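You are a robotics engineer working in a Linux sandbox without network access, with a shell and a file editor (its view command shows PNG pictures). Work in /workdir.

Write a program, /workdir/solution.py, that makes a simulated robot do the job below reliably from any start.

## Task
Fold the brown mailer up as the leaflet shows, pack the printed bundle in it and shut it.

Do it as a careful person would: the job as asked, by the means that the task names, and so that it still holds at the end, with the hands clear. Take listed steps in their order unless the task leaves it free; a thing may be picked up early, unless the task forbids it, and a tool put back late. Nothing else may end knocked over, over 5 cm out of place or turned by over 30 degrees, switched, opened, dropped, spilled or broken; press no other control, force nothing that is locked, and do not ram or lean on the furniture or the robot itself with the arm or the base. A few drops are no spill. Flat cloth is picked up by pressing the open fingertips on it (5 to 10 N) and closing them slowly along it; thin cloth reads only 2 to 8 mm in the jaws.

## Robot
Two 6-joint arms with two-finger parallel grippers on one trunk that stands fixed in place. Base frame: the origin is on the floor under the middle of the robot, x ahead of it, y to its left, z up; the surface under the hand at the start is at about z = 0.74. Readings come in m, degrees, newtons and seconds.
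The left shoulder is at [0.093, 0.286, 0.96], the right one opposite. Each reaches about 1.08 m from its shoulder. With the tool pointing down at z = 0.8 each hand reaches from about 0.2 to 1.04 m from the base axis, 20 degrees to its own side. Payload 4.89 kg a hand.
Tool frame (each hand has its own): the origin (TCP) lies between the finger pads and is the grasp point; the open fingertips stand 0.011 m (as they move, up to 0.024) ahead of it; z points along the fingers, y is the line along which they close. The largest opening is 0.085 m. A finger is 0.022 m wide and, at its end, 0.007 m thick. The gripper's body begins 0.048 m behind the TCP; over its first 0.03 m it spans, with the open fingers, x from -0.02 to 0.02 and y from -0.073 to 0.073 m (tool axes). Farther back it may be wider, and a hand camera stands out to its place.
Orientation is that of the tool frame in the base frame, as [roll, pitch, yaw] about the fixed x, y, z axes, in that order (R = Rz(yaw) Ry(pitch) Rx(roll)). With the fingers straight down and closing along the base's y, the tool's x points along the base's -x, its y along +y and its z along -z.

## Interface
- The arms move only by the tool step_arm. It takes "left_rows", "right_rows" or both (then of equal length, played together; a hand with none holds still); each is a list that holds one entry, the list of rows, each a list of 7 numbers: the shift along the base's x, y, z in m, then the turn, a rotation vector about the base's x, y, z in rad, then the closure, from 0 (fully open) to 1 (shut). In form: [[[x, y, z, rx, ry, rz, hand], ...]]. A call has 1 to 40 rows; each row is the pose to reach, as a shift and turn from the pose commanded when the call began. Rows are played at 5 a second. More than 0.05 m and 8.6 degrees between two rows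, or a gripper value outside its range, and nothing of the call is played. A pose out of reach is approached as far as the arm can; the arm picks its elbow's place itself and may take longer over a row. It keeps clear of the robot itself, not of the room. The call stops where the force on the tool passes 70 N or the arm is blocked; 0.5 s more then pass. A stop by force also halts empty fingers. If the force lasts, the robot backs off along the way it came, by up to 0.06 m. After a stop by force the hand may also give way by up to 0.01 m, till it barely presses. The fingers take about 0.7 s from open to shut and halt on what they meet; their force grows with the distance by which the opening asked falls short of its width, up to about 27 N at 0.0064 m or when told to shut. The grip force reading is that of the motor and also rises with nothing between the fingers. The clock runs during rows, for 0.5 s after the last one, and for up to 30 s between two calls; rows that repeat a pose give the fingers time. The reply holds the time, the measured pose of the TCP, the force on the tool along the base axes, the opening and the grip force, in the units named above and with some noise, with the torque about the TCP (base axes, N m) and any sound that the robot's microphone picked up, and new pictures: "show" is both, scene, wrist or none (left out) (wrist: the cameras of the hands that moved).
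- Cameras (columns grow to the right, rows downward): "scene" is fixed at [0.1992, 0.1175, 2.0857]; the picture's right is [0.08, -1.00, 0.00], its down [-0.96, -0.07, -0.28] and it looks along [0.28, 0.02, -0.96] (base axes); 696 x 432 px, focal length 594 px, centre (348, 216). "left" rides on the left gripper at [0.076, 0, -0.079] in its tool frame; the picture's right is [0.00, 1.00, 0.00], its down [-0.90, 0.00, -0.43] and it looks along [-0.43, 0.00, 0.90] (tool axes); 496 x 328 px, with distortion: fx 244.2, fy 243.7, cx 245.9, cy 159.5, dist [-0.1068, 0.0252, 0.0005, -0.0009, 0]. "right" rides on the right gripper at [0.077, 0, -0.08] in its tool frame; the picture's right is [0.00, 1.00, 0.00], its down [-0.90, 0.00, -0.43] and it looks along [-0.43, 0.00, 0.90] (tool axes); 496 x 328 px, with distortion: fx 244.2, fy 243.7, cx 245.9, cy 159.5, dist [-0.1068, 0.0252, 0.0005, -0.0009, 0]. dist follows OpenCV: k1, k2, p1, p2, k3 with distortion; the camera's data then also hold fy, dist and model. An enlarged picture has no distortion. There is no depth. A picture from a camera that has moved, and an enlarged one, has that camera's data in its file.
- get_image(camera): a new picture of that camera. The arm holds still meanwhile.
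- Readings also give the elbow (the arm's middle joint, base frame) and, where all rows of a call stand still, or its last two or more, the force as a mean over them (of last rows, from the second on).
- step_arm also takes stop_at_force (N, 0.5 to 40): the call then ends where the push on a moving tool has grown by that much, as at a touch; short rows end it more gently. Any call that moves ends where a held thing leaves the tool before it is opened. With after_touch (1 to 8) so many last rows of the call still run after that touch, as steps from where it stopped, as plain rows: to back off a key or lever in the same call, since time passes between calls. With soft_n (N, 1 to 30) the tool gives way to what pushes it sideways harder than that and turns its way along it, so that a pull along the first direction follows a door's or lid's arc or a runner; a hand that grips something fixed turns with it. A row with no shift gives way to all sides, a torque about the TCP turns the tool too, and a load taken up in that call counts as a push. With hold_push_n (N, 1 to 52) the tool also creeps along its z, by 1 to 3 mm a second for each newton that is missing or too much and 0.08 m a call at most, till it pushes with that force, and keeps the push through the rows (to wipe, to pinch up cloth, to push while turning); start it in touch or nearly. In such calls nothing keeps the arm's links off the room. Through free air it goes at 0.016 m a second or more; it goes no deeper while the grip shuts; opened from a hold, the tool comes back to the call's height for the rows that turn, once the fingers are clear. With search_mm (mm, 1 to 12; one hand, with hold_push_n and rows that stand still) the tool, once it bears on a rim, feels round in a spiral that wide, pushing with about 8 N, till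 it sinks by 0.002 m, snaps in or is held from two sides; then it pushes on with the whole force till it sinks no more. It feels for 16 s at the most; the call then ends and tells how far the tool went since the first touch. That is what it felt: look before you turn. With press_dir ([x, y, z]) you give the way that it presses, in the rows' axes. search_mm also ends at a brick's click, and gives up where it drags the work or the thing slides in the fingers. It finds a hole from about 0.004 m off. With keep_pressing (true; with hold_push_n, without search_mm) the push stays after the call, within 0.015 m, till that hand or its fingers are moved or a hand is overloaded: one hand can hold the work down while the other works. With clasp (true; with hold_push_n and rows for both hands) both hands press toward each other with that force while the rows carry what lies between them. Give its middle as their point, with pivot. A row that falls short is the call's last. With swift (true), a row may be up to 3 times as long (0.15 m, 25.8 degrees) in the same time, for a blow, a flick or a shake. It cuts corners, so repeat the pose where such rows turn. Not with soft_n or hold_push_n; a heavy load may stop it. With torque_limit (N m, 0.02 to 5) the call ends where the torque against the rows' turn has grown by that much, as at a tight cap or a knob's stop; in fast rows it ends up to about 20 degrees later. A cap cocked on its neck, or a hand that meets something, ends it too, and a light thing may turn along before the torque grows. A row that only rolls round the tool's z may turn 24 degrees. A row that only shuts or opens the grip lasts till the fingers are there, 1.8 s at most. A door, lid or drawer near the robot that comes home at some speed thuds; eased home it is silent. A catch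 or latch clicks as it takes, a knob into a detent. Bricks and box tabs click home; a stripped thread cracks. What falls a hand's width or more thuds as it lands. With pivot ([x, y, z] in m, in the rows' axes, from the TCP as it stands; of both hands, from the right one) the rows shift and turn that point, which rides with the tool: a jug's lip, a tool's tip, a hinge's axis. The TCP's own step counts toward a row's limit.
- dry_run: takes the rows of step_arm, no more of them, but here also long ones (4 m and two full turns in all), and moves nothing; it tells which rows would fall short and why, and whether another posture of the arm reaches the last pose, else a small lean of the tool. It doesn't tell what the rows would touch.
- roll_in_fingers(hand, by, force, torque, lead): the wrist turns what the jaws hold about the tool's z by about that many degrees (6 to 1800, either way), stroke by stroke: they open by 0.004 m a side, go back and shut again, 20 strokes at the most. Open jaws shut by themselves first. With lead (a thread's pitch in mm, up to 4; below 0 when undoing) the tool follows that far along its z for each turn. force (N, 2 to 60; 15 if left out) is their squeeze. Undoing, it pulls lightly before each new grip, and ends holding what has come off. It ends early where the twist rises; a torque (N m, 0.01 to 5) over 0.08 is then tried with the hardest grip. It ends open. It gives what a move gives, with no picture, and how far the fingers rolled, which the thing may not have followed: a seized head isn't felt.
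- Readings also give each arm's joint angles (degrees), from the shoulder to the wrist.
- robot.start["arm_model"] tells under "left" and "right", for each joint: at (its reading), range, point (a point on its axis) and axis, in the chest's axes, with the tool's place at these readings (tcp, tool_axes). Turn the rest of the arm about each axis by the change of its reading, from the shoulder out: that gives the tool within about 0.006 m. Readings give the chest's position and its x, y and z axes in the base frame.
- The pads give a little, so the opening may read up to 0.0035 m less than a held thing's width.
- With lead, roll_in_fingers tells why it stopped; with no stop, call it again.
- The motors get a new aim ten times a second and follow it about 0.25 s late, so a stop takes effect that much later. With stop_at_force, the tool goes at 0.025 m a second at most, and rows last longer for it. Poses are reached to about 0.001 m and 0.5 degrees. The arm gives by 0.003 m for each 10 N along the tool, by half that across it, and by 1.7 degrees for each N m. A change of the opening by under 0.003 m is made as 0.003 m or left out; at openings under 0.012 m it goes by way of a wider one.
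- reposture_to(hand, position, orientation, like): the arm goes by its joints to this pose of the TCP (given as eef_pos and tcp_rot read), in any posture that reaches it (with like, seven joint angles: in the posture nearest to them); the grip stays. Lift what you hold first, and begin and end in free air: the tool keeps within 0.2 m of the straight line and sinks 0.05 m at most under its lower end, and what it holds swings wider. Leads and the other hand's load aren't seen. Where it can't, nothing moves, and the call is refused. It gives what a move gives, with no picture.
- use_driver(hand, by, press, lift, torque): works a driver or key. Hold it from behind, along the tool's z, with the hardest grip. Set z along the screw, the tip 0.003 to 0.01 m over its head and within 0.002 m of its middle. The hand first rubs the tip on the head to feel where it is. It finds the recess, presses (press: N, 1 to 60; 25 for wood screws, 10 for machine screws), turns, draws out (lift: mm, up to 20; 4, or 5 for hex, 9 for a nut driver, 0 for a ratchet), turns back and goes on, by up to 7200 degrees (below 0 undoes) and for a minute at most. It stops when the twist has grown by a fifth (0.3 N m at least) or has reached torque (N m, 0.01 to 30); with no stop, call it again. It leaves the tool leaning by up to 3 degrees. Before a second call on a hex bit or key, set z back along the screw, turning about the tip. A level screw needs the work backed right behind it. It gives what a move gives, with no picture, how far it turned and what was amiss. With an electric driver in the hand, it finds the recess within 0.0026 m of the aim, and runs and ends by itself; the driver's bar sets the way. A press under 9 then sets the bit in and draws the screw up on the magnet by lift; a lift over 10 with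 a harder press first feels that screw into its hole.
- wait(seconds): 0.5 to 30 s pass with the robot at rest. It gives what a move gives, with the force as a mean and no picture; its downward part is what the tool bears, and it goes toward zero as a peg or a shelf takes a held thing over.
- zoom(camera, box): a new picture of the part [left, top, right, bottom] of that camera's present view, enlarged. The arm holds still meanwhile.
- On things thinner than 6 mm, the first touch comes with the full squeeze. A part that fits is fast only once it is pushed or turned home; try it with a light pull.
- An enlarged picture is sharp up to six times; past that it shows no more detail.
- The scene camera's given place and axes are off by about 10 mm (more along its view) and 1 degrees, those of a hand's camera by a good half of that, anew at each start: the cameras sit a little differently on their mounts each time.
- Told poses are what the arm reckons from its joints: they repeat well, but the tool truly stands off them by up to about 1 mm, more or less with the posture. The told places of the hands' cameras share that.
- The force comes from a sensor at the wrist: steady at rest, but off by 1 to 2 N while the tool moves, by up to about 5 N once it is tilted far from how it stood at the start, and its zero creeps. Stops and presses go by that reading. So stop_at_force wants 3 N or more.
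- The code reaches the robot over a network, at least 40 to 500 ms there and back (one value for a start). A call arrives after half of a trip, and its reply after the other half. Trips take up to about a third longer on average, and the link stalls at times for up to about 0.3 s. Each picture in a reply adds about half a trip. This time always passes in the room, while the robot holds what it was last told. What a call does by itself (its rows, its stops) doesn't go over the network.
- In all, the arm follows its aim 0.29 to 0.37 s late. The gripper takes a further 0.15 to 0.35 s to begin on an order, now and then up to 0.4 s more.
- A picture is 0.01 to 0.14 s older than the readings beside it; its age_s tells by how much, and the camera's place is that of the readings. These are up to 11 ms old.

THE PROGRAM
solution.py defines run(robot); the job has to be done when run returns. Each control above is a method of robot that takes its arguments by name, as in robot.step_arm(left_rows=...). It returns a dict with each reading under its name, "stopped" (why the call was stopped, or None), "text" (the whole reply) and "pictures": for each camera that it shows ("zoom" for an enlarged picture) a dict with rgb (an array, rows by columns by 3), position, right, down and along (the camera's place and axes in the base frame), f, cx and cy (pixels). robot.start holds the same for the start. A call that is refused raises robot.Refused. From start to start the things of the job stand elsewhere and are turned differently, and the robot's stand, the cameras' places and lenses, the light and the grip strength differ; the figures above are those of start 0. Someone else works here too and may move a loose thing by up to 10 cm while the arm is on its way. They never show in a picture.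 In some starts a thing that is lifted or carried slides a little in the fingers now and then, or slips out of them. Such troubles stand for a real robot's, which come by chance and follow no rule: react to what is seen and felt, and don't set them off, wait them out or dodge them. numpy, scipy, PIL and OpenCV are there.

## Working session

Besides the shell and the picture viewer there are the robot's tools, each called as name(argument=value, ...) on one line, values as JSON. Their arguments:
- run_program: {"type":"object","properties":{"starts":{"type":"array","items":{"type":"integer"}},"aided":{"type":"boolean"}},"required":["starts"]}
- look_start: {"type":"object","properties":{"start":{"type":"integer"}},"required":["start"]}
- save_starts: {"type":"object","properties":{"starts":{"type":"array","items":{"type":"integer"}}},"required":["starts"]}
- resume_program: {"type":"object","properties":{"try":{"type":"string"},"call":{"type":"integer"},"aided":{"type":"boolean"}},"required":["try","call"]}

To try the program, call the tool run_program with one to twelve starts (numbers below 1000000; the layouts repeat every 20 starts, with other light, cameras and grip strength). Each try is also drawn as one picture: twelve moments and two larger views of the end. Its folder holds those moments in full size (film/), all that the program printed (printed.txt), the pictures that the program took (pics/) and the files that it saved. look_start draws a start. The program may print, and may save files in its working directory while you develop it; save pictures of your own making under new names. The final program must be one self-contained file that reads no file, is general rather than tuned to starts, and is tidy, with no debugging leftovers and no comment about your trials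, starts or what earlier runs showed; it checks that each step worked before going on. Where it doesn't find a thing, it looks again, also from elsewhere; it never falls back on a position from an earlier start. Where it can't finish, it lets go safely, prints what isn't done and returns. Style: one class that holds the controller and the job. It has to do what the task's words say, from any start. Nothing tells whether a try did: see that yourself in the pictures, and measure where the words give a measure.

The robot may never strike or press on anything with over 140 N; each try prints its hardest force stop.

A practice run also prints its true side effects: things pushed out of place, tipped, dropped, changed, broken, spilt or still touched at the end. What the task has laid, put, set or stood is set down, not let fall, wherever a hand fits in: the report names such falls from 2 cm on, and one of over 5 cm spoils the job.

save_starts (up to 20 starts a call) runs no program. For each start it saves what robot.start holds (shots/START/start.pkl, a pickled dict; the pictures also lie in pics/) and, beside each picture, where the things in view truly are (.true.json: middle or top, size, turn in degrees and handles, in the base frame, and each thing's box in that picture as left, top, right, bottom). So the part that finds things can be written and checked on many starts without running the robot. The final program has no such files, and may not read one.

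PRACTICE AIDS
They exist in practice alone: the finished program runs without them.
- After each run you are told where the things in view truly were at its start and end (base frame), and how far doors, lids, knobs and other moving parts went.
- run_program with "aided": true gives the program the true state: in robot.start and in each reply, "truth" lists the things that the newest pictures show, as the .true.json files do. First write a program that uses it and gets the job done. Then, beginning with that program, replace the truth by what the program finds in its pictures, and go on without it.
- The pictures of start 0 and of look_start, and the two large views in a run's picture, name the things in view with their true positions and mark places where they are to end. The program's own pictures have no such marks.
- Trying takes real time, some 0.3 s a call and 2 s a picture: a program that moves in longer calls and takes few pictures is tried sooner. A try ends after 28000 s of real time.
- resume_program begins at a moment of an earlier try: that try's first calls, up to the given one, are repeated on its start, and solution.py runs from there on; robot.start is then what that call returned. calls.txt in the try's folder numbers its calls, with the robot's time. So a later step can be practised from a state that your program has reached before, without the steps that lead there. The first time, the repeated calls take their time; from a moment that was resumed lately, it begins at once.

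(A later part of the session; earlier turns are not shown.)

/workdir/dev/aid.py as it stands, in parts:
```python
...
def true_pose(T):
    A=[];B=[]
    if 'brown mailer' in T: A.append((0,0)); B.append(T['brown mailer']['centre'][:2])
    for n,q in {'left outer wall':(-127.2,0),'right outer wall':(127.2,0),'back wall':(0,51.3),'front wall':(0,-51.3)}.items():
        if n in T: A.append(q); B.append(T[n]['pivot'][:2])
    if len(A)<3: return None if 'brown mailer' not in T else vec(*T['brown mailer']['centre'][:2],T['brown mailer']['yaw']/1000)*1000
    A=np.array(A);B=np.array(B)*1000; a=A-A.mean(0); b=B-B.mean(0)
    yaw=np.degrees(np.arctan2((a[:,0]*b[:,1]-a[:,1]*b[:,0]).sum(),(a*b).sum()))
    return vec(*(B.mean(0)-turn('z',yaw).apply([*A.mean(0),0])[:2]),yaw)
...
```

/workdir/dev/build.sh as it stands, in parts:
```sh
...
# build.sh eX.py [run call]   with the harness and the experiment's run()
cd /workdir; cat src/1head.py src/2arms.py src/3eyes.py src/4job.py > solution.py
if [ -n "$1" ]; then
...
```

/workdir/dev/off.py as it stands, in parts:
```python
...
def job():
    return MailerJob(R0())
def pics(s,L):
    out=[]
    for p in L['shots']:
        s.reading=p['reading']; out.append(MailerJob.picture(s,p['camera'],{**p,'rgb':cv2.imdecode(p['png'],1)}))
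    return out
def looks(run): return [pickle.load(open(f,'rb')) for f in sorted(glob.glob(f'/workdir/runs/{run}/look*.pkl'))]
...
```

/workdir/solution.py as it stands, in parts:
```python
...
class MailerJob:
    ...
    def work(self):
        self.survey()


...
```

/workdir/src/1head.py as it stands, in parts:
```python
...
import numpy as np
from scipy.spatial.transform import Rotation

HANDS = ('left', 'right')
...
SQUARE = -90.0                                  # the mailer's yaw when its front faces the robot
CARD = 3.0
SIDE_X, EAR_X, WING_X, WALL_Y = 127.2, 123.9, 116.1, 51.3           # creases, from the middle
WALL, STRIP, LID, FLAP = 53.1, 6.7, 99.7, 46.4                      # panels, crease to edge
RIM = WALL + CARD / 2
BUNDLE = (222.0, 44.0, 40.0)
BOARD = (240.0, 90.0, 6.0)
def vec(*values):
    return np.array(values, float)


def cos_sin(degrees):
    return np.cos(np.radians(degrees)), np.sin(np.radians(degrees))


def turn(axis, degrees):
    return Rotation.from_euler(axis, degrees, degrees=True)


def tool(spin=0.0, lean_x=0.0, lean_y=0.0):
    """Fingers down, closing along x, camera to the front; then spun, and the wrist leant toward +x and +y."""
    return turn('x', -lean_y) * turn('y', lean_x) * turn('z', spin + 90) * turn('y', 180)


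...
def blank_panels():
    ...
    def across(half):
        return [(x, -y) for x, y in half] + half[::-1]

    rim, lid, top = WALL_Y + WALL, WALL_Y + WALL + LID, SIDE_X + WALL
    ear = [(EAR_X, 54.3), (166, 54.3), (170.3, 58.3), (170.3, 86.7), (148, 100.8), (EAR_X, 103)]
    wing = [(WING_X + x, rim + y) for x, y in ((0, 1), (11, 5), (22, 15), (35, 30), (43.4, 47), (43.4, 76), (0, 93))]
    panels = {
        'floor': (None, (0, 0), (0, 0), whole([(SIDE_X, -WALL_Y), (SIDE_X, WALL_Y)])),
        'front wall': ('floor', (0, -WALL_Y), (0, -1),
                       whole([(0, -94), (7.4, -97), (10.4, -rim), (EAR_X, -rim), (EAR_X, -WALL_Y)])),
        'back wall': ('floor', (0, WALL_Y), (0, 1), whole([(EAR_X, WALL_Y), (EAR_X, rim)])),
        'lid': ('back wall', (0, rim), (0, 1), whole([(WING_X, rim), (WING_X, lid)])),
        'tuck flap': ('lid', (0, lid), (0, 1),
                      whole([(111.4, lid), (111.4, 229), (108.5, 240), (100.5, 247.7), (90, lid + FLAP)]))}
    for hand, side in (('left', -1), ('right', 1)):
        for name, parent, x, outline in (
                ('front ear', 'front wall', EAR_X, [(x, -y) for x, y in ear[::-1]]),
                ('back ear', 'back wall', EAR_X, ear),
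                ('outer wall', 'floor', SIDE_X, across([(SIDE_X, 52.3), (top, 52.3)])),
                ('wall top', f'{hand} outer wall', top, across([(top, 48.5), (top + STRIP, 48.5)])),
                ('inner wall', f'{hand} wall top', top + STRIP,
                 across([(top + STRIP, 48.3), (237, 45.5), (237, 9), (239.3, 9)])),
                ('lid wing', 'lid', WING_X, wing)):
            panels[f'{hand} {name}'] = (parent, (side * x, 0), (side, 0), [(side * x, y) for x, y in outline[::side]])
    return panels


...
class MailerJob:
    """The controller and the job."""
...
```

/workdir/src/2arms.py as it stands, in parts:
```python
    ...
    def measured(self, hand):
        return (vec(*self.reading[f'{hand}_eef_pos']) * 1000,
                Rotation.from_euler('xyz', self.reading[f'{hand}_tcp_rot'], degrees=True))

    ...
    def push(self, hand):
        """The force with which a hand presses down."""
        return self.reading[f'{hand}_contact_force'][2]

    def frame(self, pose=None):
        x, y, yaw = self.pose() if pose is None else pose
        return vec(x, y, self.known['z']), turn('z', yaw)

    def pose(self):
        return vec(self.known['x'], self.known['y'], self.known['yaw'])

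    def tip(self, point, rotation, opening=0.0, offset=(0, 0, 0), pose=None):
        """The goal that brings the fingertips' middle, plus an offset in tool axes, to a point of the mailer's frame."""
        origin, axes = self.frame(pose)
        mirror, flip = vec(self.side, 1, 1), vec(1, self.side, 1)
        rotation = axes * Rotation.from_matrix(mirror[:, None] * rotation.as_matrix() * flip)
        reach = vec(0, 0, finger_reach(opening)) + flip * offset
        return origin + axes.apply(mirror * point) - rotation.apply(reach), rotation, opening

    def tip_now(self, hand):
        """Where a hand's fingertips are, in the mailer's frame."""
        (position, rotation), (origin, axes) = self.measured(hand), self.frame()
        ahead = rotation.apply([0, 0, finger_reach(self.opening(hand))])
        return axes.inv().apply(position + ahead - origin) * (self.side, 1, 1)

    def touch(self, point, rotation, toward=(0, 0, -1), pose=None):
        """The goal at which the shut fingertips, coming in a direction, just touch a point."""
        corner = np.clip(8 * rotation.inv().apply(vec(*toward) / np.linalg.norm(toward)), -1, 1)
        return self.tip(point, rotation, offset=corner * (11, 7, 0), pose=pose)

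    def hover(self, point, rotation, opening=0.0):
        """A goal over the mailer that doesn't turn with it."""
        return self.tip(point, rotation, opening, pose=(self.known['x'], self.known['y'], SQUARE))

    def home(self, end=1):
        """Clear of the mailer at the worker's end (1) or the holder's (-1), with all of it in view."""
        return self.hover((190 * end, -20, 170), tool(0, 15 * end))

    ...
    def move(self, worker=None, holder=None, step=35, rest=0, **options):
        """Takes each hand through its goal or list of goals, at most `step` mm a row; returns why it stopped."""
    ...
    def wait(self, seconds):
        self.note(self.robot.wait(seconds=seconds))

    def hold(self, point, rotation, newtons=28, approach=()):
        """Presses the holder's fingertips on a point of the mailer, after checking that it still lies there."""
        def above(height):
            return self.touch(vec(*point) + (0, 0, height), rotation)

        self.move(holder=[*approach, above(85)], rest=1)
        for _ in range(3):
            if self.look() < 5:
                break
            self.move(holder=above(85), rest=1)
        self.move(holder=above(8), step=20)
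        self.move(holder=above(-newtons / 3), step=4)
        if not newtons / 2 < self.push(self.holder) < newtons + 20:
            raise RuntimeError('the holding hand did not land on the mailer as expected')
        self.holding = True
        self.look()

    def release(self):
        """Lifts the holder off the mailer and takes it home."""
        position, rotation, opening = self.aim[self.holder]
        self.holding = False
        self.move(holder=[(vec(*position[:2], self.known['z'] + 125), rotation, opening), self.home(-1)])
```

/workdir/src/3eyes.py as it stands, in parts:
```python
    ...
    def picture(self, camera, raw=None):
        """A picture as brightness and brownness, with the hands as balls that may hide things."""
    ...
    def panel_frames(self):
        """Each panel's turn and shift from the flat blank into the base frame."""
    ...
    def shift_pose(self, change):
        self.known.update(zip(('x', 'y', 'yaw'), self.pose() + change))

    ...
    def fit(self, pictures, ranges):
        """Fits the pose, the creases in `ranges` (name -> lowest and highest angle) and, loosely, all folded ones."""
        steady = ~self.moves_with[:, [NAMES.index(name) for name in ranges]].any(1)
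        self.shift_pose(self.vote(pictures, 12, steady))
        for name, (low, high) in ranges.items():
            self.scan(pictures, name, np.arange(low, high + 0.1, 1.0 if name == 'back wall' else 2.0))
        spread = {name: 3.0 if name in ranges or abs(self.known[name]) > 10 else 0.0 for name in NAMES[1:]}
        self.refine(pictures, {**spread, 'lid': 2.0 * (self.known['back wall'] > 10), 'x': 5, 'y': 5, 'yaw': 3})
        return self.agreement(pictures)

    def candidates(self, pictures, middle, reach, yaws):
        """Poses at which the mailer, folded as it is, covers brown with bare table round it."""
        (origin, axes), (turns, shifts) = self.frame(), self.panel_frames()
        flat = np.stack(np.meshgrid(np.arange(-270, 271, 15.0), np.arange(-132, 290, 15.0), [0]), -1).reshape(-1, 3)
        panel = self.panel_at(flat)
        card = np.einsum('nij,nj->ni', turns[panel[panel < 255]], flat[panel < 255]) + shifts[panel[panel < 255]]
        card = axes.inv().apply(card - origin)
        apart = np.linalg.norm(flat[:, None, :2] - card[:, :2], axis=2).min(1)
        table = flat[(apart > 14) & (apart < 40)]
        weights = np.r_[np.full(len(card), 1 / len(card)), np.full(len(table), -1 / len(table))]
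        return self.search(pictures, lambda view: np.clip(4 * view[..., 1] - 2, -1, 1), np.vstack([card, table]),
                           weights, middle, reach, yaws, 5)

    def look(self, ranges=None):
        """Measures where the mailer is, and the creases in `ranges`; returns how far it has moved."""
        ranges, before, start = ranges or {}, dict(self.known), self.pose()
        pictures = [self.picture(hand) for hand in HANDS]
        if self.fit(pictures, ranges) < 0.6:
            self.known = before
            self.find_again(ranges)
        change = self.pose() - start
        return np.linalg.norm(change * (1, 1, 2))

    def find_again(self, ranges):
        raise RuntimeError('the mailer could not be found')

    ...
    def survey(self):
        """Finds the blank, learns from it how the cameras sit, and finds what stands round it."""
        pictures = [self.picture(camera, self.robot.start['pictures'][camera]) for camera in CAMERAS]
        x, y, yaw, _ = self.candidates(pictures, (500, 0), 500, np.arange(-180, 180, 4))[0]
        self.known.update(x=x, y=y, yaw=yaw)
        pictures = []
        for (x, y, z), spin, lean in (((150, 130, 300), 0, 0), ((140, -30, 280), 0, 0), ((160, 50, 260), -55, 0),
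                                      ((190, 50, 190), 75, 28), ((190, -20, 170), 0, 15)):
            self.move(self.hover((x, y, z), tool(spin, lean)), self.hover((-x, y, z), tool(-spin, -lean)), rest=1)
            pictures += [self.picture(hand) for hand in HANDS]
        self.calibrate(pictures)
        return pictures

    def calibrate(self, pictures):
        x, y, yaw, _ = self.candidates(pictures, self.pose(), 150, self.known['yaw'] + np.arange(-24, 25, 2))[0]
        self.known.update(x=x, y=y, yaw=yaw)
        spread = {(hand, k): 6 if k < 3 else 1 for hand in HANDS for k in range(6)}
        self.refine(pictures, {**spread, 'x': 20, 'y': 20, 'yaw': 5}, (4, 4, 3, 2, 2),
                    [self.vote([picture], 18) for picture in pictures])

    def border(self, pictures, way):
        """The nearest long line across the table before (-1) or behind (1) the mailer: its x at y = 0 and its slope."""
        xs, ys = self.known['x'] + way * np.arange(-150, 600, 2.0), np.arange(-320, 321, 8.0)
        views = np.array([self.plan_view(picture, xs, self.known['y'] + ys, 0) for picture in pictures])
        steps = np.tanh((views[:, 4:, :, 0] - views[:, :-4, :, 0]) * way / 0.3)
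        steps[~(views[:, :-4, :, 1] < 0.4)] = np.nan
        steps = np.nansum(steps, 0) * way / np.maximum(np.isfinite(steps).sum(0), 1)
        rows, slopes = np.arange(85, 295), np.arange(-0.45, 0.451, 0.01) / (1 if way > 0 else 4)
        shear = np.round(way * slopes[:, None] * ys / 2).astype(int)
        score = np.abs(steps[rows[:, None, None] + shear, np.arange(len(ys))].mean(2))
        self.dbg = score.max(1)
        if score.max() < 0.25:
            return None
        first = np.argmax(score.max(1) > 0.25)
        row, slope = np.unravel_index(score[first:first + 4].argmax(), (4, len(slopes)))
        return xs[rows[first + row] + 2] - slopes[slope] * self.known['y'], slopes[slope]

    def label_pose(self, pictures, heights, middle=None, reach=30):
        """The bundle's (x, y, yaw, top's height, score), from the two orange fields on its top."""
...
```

```bash
cd /workdir && python3 - <<'EOF'
p='src/3eyes.py'; t=open(p).read()
t=t.replace("""        self.dbg = score.max(1)
        if score.max() < 0.25:
            return None
        first = np.argmax(score.max(1) > 0.25)
""","""        if score.max() < 0.14:
            return None
        first = np.argmax(score.max(1) > 0.14)
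""")
t=t.replace("""        rows, slopes = np.arange(85, 295)""","""        steps -= median_filter(steps, (15, 1))
        rows, slopes = np.arange(85, 295)""")
t=t.replace("""        self.calibrate(pictures)
        return pictures
""","""        self.calibrate(pictures)
        self.limits = {way: self.border(pictures, way) for way in (-1, 1)}
        self.bundle = self.board = self.label_pose(pictures, [BOARD[2] + BUNDLE[2]], self.pose(), 650)
""")
open(p,'w').write(t)
p='src/1head.py'; t=open(p).read()
t=t.replace("from scipy.spatial","from scipy.ndimage import median_filter\nfrom scipy.spatial")
open(p,'w').write(t)
EOF
cat > src/4job.py <<'EOF'
    # ------------------------------------------------------------------ room to work

    def crowding(self, poses, points, front):
        """For each pose, by how far points of the mailer's frame reach into the leaflet, the board or over the edge."""
        cos, sin = cos_sin(poses[:, 2:])
        x = poses[:, :1] + cos * points[:, 0] - sin * points[:, 1]
        y = poses[:, 1:2] + sin * points[:, 0] + cos * points[:, 1]
        cos, sin = cos_sin(self.board[2])
        dx, dy = x - self.board[0], y - self.board[1]
        overlaps = [np.minimum(BOARD[0] / 2 - np.abs(cos * dx + sin * dy),
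                               BOARD[1] / 2 - np.abs(cos * dy - sin * dx)).max(1) + 12]
        if self.limits[1]:
            overlaps.append((x - self.limits[1][0] - self.limits[1][1] * y).max(1) + 8)
        if self.limits[-1]:
            overlaps.append(2 * (self.limits[-1][0] + self.limits[-1][1] * poses[:, 1] + front - poses[:, 0]))
        return np.maximum(overlaps, 0).sum(0)

    def footprint(self):
        (origin, axes), (turns, shifts) = self.frame(), self.panel_frames()
        points = np.einsum('nij,nj->ni', turns[self.owner], self.marks[:, 0]) + shifts[self.owner]
        return axes.inv().apply(points - origin)[::3, :2]

    def make_room(self, front, back, side):
        """Slides the mailer, if need be, to where it lies square and in reach, with so much room round its middle."""
        room = vec(*((x, back) for x in range(-100, 101, 50)), *((k * side, y) for k in (-1, 1) for y in range(-80, 81, 20)))
        grid = np.stack(np.meshgrid(np.arange(300, 560, 4.0), np.arange(-100, 440, 8.0), [SQUARE]), -1).reshape(-1, 3)
        for _ in range(5):
            body, now = self.footprint(), self.pose()
            poses = np.vstack([grid, now])
            cost = (self.crowding(poses, np.vstack([body, room]), front) + 0.1 * np.abs(poses[:, 0] - 470)
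                    + 0.03 * np.abs(poses[:, 1] - 200))
            goal = grid[cost[:-1].argmin()]
            if cost[-1] < cost.min() + 3 and abs(now[2] - SQUARE) < 4:
                return
            shares = np.linspace(0, 1, 7)[1:, None]
            ways = [now + (goal - now) * shares + np.sin(np.pi * shares) * (dx, dy, 0)
                    for dx in (0, -20, -40, -60) for dy in (0, 25, -25, 50, -50)]
            self.drag(min(ways, key=lambda way: self.crowding(way, body, 20).sum()))
        raise RuntimeError('the mailer could not be slid to a place with room round it')

    def drag(self, way):
        """Slides the mailer through poses with a light press of both hands."""
        self.side = 1
        lying = abs(self.known['left outer wall']) < 10 and abs(self.known['right outer wall']) < 10
        spread, top = (150, CARD) if lying else (60, CARD + BUNDLE[2] * self.packed())

        def both(height, poses=(None,)):
            return [[self.touch((end * spread, 0, top + height), tool(0, end * 20), pose=pose) for pose in poses]
                    for end in (1, -1)]

        start = self.pose()
        self.move(*both(85), rest=1)
        if self.look() < 10:
            self.move(*both(6), step=20)
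            self.move(*both(-3), step=4, rest=1)
            self.move(*both(-3, list(way + self.pose() - start)), step=8)
            self.shift_pose(way[-1] - start)
            self.move(*both(85))
        self.move(self.home(), self.home(-1), rest=1)
        self.look(anywhere=True)

    # ------------------------------------------------------------------ folding

    def fold(self, name, push, top, wanted, limit, dwell=10):
        """Over-folds a panel with `push`, further each time, until it springs back to about the wanted angle."""
        for _ in range(4):
            if self.known[name] > wanted - 4:
                return
            push(top, dwell)
            self.move(self.home(), rest=1)
            self.look({name: (0, 124)})
            if self.known[name] > 45:
                top += 1.7 * (wanted - self.known[name])
                top, dwell = min(top, limit), 30 if top > limit else dwell
        if self.known[name] < wanted - 12:
            raise RuntimeError(f'the {name} stays at {self.known[name]:.0f} degrees')

    def lifter(self, heading, crease, flipped=False):
        """Goals for the open fingers' leading corners, by distance beyond a crease and height."""
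        def goal(distance, height, lean=0, skew=0, roll=0):
            rotation = (turn('z', heading + np.degrees(skew / 67)) * turn('y', -np.degrees(roll / 67))
                        * tool(180 * flipped, 0, -lean))
            return self.tip(turn('z', heading).apply([0, -crease - distance, height]), rotation, 60,
                            (11 if flipped else -11, 0, 0))
        return goal

    def pry(self, goal, edge, push):
        """Gets under a flat panel's edge: one finger lifts it by friction, then the other takes it over lower down.

        Returns a maker of goals that follow the edge up.
        """
        self.move(goal(edge + 9, 70, 0, 6))
        self.move(goal(edge + 9, 5, 0, 6), step=15)
        self.move(goal(edge + 9, -1.5, 0, 6), step=3)
        table, give = self.tip_now(self.worker)[2] + 0.1, push / 3
        self.move([goal(edge + 9, table + 0.6, 0, 6), goal(edge + 6, table, 0, 6), goal(edge + 3 - give, table, 0, 6)], step=3)
        start, inward = goal(edge + 9, table, 0, 6)[0], goal(edge + 8, table, 0, 6)[0]
        edge += 6 - (self.measured(self.worker)[0] - start) @ (inward - start)
        near = edge - give
        self.move(goal(near + 3, table, 0, 6))
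        self.move(goal(near + 3, table + 3, 0, 6, 6), rest=1)
        self.move([goal(near + 0.8, table + 3, 0, 0, 6), goal(near + 3, table + 3, 0, -6, 6),
                   goal(near + 3, table + 1, 0, -6, 0), goal(near, table + 1.5)])
        return near - 0.7, table

    @staticmethod
    def under_edge(goal, radius, table, stations):
        """Goals at which an edge at each (angle, height on the fingers, lean) rides on the fingers."""
        return [goal(radius * cos_sin(angle)[0] - high * cos_sin(lean)[1],
                     table + radius * cos_sin(angle)[1] - high * cos_sin(lean)[0], lean) for angle, high, lean in stations]

    def front_wall(self):
        self.side = 1
        self.hold((0, 6, CARD), tool(-90, 0, 35), 30, [self.hover((-120, 0, 150), tool(-60, -10, 20))])
        self.fold('front wall', self.push_front_wall, 156, 90, 168)
        self.release()

    def push_front_wall(self, top, dwell):
        goal, rest = self.lifter(0, WALL_Y), self.known['front wall']

        def face(angle):
            cos, sin = cos_sin(angle)
            return goal(41 * cos + 1.5 * sin, 1.5 + 41 * sin - 1.5 * cos, 10)

        self.move(goal(70, 110))
        radius, table = WALL - 4, 0
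        if rest < 10:
            radius, table = self.pry(goal, WALL, 10)
        else:
            self.move(goal(WALL * cos_sin(rest)[0] + 15, max(2, WALL * cos_sin(rest)[1] - 14), 10), step=15)
        stations = [(14, 6, 8), (22, 6, 15), (32, 8, 15), (45, 10, 15), (60, 12, 15)]
        self.move(self.under_edge(goal, radius, table, [station for station in stations if station[0] > rest])
                  + [face(angle) for angle in np.linspace(max(75, rest - 5), top, 8)], step=7)
        self.wait(dwell)
        self.move([face(angle) for angle in np.linspace(top, 60, 6)] + [goal(40, 110)], step=15)

    def back_wall(self):
        """The lid's crease would give before the back wall's, so that one is broken first, with the floor as a lever."""
        def pinch(tilt, opening=0.0, radius=16, press=0):
            angle = self.known['front wall'] + 0.8 * tilt
            (cos, sin), (wall_cos, wall_sin) = cos_sin(tilt), cos_sin(angle)
            return self.tip((50, WALL_Y - 2 * WALL_Y * cos - radius * wall_cos, 1.5 + 2 * WALL_Y * sin + radius * wall_sin - press),
                            turn('x', 90 - angle) * tool(90, 15), opening)

        self.side = 1
        self.hold((-45, 70, CARD), tool(-90, -20, 35), 28, [self.hover((-120, 20, 150), tool(-60, -15, 20))])
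        self.move(pinch(0, 30, 90))
        self.move(pinch(0, 30), step=20)
        self.move(pinch(0), rest=2)
        self.move([pinch(tilt) for tilt in (*np.linspace(0, 78, 8)[1:], 65, 52, 38)], step=10)
        self.holding = False
        self.move(holder=[self.touch((-45, 70, 13), tool(-90, -20, 35)), self.tip((-110, 130, 170), tool(-80, -15, 25))])
        self.move([pinch(tilt) for tilt in (28, 19, 9, 0)] + [pinch(0, press=2)], self.tip((-110, 190, 200), tool(-40, -10, 10)), step=10)
        let_go = [pinch(0, 30)] * 3 + [pinch(0, 30, 90)]

        self.side = -1
        self.move([self.tip((20, 240, 200), tool()), self.tip((-65, 264, 150), tool()), self.tip((-65, 264, 25), tool())])
        self.move([self.behind_lid(angle) for angle in (14, 22, 30, 38, 45)], step=10)
        self.move(holder=let_go)
        self.known['back wall'] = 45
        self.hold((-150, -10, CARD), tool(90, -55), 34, [self.tip((-130, -50, 120), tool(0, -20))], {'back wall': (0, 60)})
        self.fold('back wall', self.push_back_wall, 152, 90, 156, 15)
        self.release()

    def behind_lid(self, angle, radius=WALL + LID + FLAP):
        """The worker's goal at the outside of the back wall, lid and tuck flap, which stand at an angle."""
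        cos, sin = cos_sin(angle)
        drop = np.interp(angle, (14, 30, 80, 105), (12, 22, 22, 0))
        return self.touch((-65, WALL_Y + radius * cos + 1.5 * sin, 1.5 + radius * sin - 1.5 * cos - drop),
                          tool(0, 0, np.interp(angle, (90, 125), (0, 22))), (0, -sin, min(cos, 0)))

    def push_back_wall(self, top, dwell):
        rest = self.known['back wall']
        if rest > 55:
            self.move([self.tip((190, 130, 240), tool()), self.tip((-65, 170, 240), tool()), self.behind_lid(rest - 12)])
        stations = [(55, 199), (68, 199), (80, 199), (95, 190), (108, 175), (120, 150), (132, 100), (141, 60)]
        stations = [station for station in stations if station[0] > rest - 8]
        self.move([self.behind_lid(*station) for station in stations], step=14)
        self.move(self.behind_lid(top, 43), step=6)
        self.wait(dwell)
        self.move([self.behind_lid(*station) for station in ((141, 60), (132, 100), (120, 150), (108, 175), (95, 190), (80, 199), (62, 199))]
                  + [self.tip((-65, 170, 240), tool()), self.tip((190, 130, 240), tool())], step=20)

    def ears(self, side):
        self.side = side
        self.hold((-10, 0, CARD), tool(0, -22))
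        for end, name in ((1, 'back ear'), (-1, 'front ear')):
            self.fold(f'{self.worker} {name}', lambda top, dwell: self.push_ear(end, name, top, dwell), 160, 90, 172)

    def push_ear(self, end, name, top, dwell):
        def face(angle, gap=0.0, shift=(0, 0, 0)):
            cos, sin = cos_sin(angle)
            along, normal = vec(cos, -end * sin, 0), vec(-sin, -end * cos, 0)
            rotation = tool() if end < 0 else tool(90, np.interp(angle, (60, 160), (28, 5)), -np.interp(angle, (60, 160), (20, 30)))
            shaft = rotation.apply([0, 0, -1])
            higher = shaft / shaft[2] * (24, 24, 0)
            thickness = np.abs(rotation.inv().apply(normal)) @ (11, 7, 0)
            wall = vec(0, end * 34 * cos_sin(self.known[name.replace('ear', 'wall')])[0] * 0, 0)
            return self.tip(vec(EAR_X, end * WALL_Y, 22) + wall + 30 * along - normal * (1.5 + thickness + gap)
                            - higher * np.clip(higher @ normal / 4, 0, 1) + shift, rotation)

        start = self.known[f'{self.worker} {name}'] - 20
        self.move([face(start, 6, (0, 0, 88))] if end < 0 else
                  [self.tip((215, 30, 90), tool(90, 20, -10)), face(start, 6, (45, 0, 23))])
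        self.move(face(start, 6), step=20)
        self.move([face(angle) for angle in np.linspace(start + 15, top, 11)], step=10)
        self.wait(dwell)
        self.move([face(angle) for angle in np.linspace(top, 70, 6)] + [face(70, 8)]
                  + [face(70, 8, (0, 0, 80) if end < 0 else (45, 0, 60))], step=15)

    def straighten_walls(self):
        """Folding the ears drags the long walls outward; an ear on a leaning wall would hold its side wall up."""
        rotation = tool(0, 15)
        self.look({'front wall': (66, 104), 'back wall': (66, 104)})
        if self.known['front wall'] < 87:
            way = [self.tip((90, -90, 130), rotation), self.tip((90, -85, 42), rotation)]
            self.move(way)
            self.move(self.tip((90, -60, 42), rotation), step=6, rest=4)
            self.move(way[::-1] + [self.home()])
        if self.known['back wall'] < 87:
            way = [self.tip((200, 0, 230), rotation), self.tip((170, 125, 230), rotation), self.tip((80, 125, 180), rotation)]
            self.move(way)
            self.move(self.tip((80, 52, 180), rotation), step=10, rest=4)
            self.move(way[::-1] + [self.home()], rest=1)
        self.look({'front wall': (66, 104), 'back wall': (66, 104)})

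    def side_wall(self):
        outer, top, inner = (f'{self.worker} {name}' for name in ('outer wall', 'wall top', 'inner wall'))
        for _ in range(3):
            if self.known[outer] > 15:
                break
            self.raise_side()
            self.look({outer: (0, 60), top: (-4, 40)})
        self.heard = []
        self.roll_side()
        self.known.update({outer: 89.5, top: 91, inner: 88, 'front wall': 89, 'back wall': 89,
                           f'{self.worker} front ear': 89.5, f'{self.worker} back ear': 89.5})
        self.look({outer: (30, 100)})
        if self.known[outer] < 84:
            raise RuntimeError(f'the {self.worker} side wall did not lock')

    def raise_side(self):
        crease = SIDE_X + WALL + STRIP / 2
        goal = self.lifter(90, crease, flipped=True)

        def arc(angle, radius, lean):
            return goal(radius * cos_sin(angle)[0] + SIDE_X - crease, 1.5 + radius * cos_sin(angle)[1], lean)

        self.move(self.tip((230, -10, 110), tool(), 60))
        radius, table = self.pry(goal, 52.4, 8)
        self.move(self.under_edge(goal, radius, table, ((14, 6, 8), (22, 6, 15), (32, 8, 22), (45, 12, 32), (52, 20, 45))), step=6)
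        self.move([arc(14, 76, 50), arc(25, 72, 50), arc(45, 70, 48), arc(70, 70, 45)], step=8)
        self.move([arc(50, 70, 48), arc(25, 72, 50), arc(15, 120, 45), arc(30, 160, 20)], step=15)
        self.move(self.home(), rest=1)

    def roll_side(self):
        """Stands the side up, rolls its inner wall over the ears between the fingers and seats the tab in its slot."""
        def arc(angle, radius, lean):
            return self.touch((SIDE_X + radius * cos_sin(angle)[0], 0, 1.5 + radius * cos_sin(angle)[1]), tool(0, lean), (-1, 0, 0))

        def roll(angle, radius, opening=None):
            (cos, sin), (half_cos, half_sin) = cos_sin(angle), cos_sin(angle / 2)
            x = SIDE_X - STRIP * half_sin - radius * sin + 1.5 * cos + 7 * (angle < 90)
            opening = opening or SIDE_X + 1.7 - x
            return self.tip((x + opening / 2, 0, RIM + STRIP * half_cos + radius * cos + 1.5 * sin), tool(), opening)

        def inside(x, z, opening, lean):
            return self.tip((x, 0, z), tool(0, lean), opening, (0, opening / 2, 0))

        rest = self.known[f'{self.worker} outer wall']
        self.move([arc(rest, 160, 15), arc(rest / 2, 125, 30), arc(rest - 6, 85, 35)])
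        self.move([arc(40, 85, 33), arc(60, 85, 28), arc(80, 85, 20)], step=12)
        self.move([roll(20, 30, 20), roll(45, 33, 35), roll(70, 35, 50), roll(95, 35, 50), roll(115, 35, 42),
                   roll(130, 35), roll(145, 35)], step=8)
        self.move([inside(100, 20, 32, -2), inside(108, 16, 24, -4)], step=5)
        self.move([inside(115, 15, 18, -6), inside(119, 14, 15, -6), inside(124, 14, 15, -6)], step=3, rest=1)
        self.move(inside(124, 5, 15, -6), step=3, rest=1)
        self.move([inside(115, 5, 20, -4), inside(108, 8, 32, 0)], step=8)
        self.move([inside(108, 70, 32, 0), self.tip((EAR_X, 0, 70), tool())], rest=2)
        self.move(self.tip((EAR_X, 0, 48), tool()), step=5, rest=2)
        self.move([self.tip((EAR_X, 0, 90), tool()), self.home()], rest=1)

    # ------------------------------------------------------------------ packing

    def bundle_in_frame(self):
        """The bundle's x, y and turn in the mailer's frame, mirrored like the worker's goals."""
        origin, axes = self.frame()
        x, y, _ = axes.inv().apply(vec(*self.bundle[:2], 0) - origin)
        return x * self.side, y, ((self.bundle[2] - self.known['yaw'] + 90) % 180 - 90) * self.side

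    def packed(self):
        x, y, _ = self.bundle_in_frame()
        return abs(x) < 20 and abs(y) < 35 and self.bundle[3] < RIM

    def look_at_bundle(self, heights):
        self.bundle = self.label_pose([self.picture(hand) for hand in HANDS], heights, self.bundle, 130)

    def pack(self):
        self.side = 1
        self.side = 1 if self.bundle_in_frame()[0] > 0 else -1
        for _ in range(4):
            x, y, twist = self.bundle_in_frame()
            if self.packed() and abs(x) + 0.4 * abs(twist) < 2.5 and -12 < y < 15:
                return
            grip = self.pick_bundle()
            self.lay_bundle(grip)
            self.move(self.home(), rest=1)
            self.look()
            self.bundle = (*self.pose(), CARD + BUNDLE[2])
            self.look_at_bundle([CARD + BUNDLE[2]])
        raise RuntimeError('the bundle does not lie in the middle of the mailer')

    def carry(self, point, rotation):
        return (*self.tip(point, rotation, BUNDLE[1])[:2], 0.0)

    def pick_bundle(self):
        """Grips the bundle across its middle and brings it over the mailer."""
        for _ in range(4):
            x, y, twist = self.bundle_in_frame()
            rotation = tool((twist + 120) % 180 - 30)
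            self.move(self.tip((x, y, 150), rotation, 70), rest=1)
            self.look_at_bundle([BUNDLE[2], BUNDLE[2] + BOARD[2]])
            if np.linalg.norm(vec(*self.bundle_in_frame()[:2]) - (x, y)) < 15:
                break
        x, y, twist = self.bundle_in_frame()
        rotation, grip = tool((twist + 120) % 180 - 30), self.bundle[3] - BUNDLE[2] / 2
        self.move(self.tip((x, y, 60), rotation, 70))
        self.move(self.tip((x, y, grip), rotation, 70), step=12)
        self.move(self.tip((x, y, grip), rotation, 40))
        self.move(self.carry((x, y, grip), rotation), rest=2)
        self.move(self.carry((x, y, 48), rotation), step=10, carrying=True)
        self.move([self.carry((max(x, 330), y, 48), rotation), self.carry((330, -40, 48), tool(90)),
                   self.carry((265, -40, 48), tool(90)), self.carry((255, -40, 92), tool(90)),
                   self.carry((0, -30, 92), tool(90))], step=20, rest=1, carrying=True)

    def lay_bundle(self, grip):
        """Lowers the bundle, rolled a little so that the gripper clears the lid, until the floor takes it."""
        self.look()
        origin, axes = self.frame()
        held = self.tip_now(self.worker)
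        self.bundle = (*(origin + axes.apply(held * (self.side, 1, 1)))[:2], self.known['yaw'], 112)
        self.look_at_bundle([112])
        x = held[0] - self.bundle_in_frame()[0]
        rotation = tool(90, 0, -10)
        self.move([self.carry((x, -2, 88), rotation), self.carry((x, -2, 36), rotation)], step=8, carrying=True)
        self.move(self.carry((x, -2, 25.5), rotation), step=3, rest=1, carrying=True)
        self.move((*self.aim[self.worker][:2], BUNDLE[1] + 8), rest=3)
        self.move([self.tip((x, -10, 70), rotation, BUNDLE[1] + 8), self.tip((x, -32, 130), rotation, BUNDLE[1] + 8)], step=12)

    # ------------------------------------------------------------------ the lid

    def lid_wing(self, side):
        self.side = side
        self.hold((-40, -15, CARD + BUNDLE[2]), tool(0, -22, -25), 22)
        self.fold(f'{self.worker} lid wing', self.push_wing, 146, 84, 165, 3)

    def push_wing(self, top, dwell):
        def face(angle, gap=0.0):
            cos, sin = cos_sin(angle)
            normal = vec(-sin, -cos, 0)
            return self.touch(vec(WING_X, 52, RIM + 42) + 31 * vec(cos, -sin, 0) - normal * (1.5 + gap),
                              tool(0, 45, np.interp(angle, (0, 140), (12, -12))), normal)

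        rest = self.known[f'{self.worker} lid wing']
        self.move([self.tip((230, 0, 150), tool(0, 30))] + [self.tip((200, 90, 130), tool(0, 45, 12))] * (rest < 45) + [face(rest, 14)])
        self.move([face(angle) for angle in np.linspace(rest, top, 11)], step=8)
        self.wait(dwell)
        self.move([face(angle) for angle in np.linspace(top, 65, 6)] + [face(65, 30)], step=12)

    def tuck_flap(self):
        self.fold('tuck flap', self.push_flap, 150, 82, 165, 3)

    def push_flap(self, top, dwell):
        def on_flap(angle, radius, out=0.0):
            cos, sin = cos_sin(angle)
            return vec(50, 52 - radius * sin + out * cos, RIM + LID + radius * cos + out * sin)

        def pinch(angle, opening=0.0, radius=14):
            return self.tip(on_flap(angle, radius), tool(90, 0, -angle), opening)

        def edge(angle, above=1.5):
            return self.tip(on_flap(angle, FLAP) + (0, 0, above), tool(0, 15))

        def face(angle):
            return self.touch(on_flap(angle, 40, 1.5), tool(0, 15, -np.interp(angle, (90, 150), (0, 25))),
                              (0, -cos_sin(angle)[0], -cos_sin(angle)[1]))

        if self.known['tuck flap'] < 15:
            self.move([self.tip((150, 0, 240), tool(60), 30), pinch(0, 30, 70)])
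            self.move(pinch(0, 30), step=15)
            self.move(pinch(0), rest=2)
            self.move([pinch(angle) for angle in (*range(6, 61, 6), 50, 40, 30)])
            self.move(pinch(30, 30), rest=2)
            self.move([pinch(30, 30, 75), self.tip((150, -20, 240), tool(0, 15)), self.home()], rest=1)
            self.look({'tuck flap': (0, 60)})
        rest = self.known['tuck flap']
        self.move([self.tip((150, 0, 240), tool(0, 15)), edge(rest, 40), edge(rest, 7)])
        self.move([edge(angle) for angle in np.linspace(rest, max(90, rest), 7)]
                  + [face(angle) for angle in np.linspace(105, top, 5)], step=6)
        self.wait(dwell)
        self.move([face(angle) for angle in np.linspace(top, 60, 7)] + [self.tip((50, 0, 220), tool(0, 15))], step=12)

    def shut_lid(self):
        """One hand leads the lid down by its top corner; the other pushes the flap in behind the front wall."""
        def corner(slope, press=1.0):
            cos, sin = cos_sin(slope)
            return self.touch((-40, 52 - LID * cos, RIM + LID * sin + 1.5 - press), tool(0, -35))

        def flap(slope, angle, radius=33, gap=0.0):
            (cos, sin), (flap_cos, flap_sin) = cos_sin(slope), cos_sin(slope - angle)
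            point = vec(12, 52 - LID * cos - radius * flap_cos, RIM + LID * sin + radius * flap_sin)
            return self.touch(point + vec(0, flap_sin, flap_cos) * (1.5 + gap), tool(0, 35, -12), (0, 1, -0.3))

        self.side = 1
        aside = self.tip((90, -110, 130), tool(0, 35, -12))
        self.move(holder=[self.tip((-170, 0, 210), tool(0, -25)), corner(90, -45)], rest=1)
        self.look()
        self.move(aside, corner(90, -12))
        self.move(holder=[corner(*station) for station in ((90, 2), (84, 3), (78, 3), (70, 3), (62, 2), (54, 2), (46, 1), (38, 1))], step=5)
        self.move(flap(38, 70, 33, 15))
        self.move([flap(38, 90), flap(38, 101), flap(38, 116)], step=5)
        for slope, radius in ((32, 33), (27, 31), (21, 25)):
            self.move(flap(slope, 122, radius), corner(slope), step=5)
            if self.push(self.holder) > 20:
                raise RuntimeError('the lid is stuck')
        self.move([flap(21, 100, 25, 12), aside], step=10)
        for slope, press in ((14, 1), (7, 1), (0, 3), (0, 6)):
            self.move(holder=corner(slope, press), step=6, rest=1)
            if self.push(self.holder) > 25:
                break
        self.move(self.home(), [corner(0, -80), self.home(-1)], rest=1)
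        self.known.update({'lid': 90, 'tuck flap': 90, 'left lid wing': 89, 'right lid wing': 89})
        self.look({'lid': (20, 94)})

    # ------------------------------------------------------------------ the job

    def steps(self):
        return [
            ('survey', self.survey),
            ('room', lambda: self.make_room(125, 280, 290)),
            ('front', self.front_wall),
            ('back', self.back_wall),
            ('room', lambda: self.make_room(100, 150, 300)),
            ('right ears', lambda: (self.ears(1), self.release())),
            ('left ears', lambda: self.ears(-1)),
            ('straighten', self.straighten_walls),
            ('left side', lambda: (self.side_wall(), self.release())),
            ('right side', lambda: (setattr(self, 'side', 1), self.hold((-10, 0, CARD), tool(0, -22)), self.side_wall(), self.release())),
            ('pack', self.pack),
            ('left wing', lambda: (self.lid_wing(-1), self.release())),
            ('right wing', lambda: self.lid_wing(1)),
            ('tuck', lambda: (self.tuck_flap(), self.release())),
            ('shut', self.shut_lid)]


def run(robot):
    MailerJob(robot).work()
EOF
python3 - <<'EOF'
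p='/workdir/src/2arms.py'; t=open(p).read()
t=t.replace("newtons=28, approach=()):","newtons=28, approach=(), ranges=None):").replace("if self.look() < 5:","if self.look(ranges) < 5:")
t=t.replace("""        self.holding = True
        self.look()
""","""        self.holding = True
        self.look(ranges)
""")
t=t.replace("(vec(*position[:2], self.known['z'] + 125), rotation, opening), self.home(-1)])","(vec(*position[:2], self.known['z'] + 125), rotation, opening), self.home(-1)], rest=1)")
open(p,'w').write(t)
p='/workdir/src/3eyes.py'; t=open(p).read()
t=t.replace("def look(self, ranges=None):","def look(self, ranges=None, anywhere=False):")
t=t.replace("""        if self.fit(pictures, ranges) < 0.6:
            self.known = before
            self.find_again(ranges)
""","""        if anywhere or self.fit(pictures, ranges) < 0.6:
            self.known = before
            x, y, yaw, _ = self.candidates(pictures, start, 130, start[2] + np.arange(-30, 31, 2))[0]
            self.known.update(x=x, y=y, yaw=yaw)
            if self.fit(pictures, ranges) < 0.6:
                self.find_again(ranges)
""")
open(p,'w').write(t)
p='/workdir/src/4job.py'; t=open(p).read()
t=t.replace("""            wall = vec(0, end * 34 * cos_sin(self.known[name.replace('ear', 'wall')])[0] * 0, 0)
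""","").replace(" + wall + 30 * along"," + 30 * along")
open(p,'w').write(t)
EOF
python3 -c "
import sys; sys.path.insert(0,'dev')
from off import *
print(tool().apply([0,1,0]),tool().apply([1,0,0]),tool().apply([0,0,1]))
DOWN = Rotation.from_euler('xyz',[180,0,180],degrees=True); print(((turn('z',90)*DOWN)*tool().inv()).magnitude())
s=job()
for run in ('044_start12','044_start19','044_start0'):
    L=looks(run)[0]; P=pics(s,L)[3:]; s.known=dict(L['after']); print(np.round(s.border(P,-1),2),np.round(s.border(P,1),2))
"
```

```text
[-1.  0.  0.] [-0. -1. -0.] [ 0.  0. -1.]
1.7319121124709866e-16
[232.8   0.1] [695.1  -0.2]
[226.4   0.1] [669.2  -0.1]
[328.    0.1] [734.6   0.2]
```

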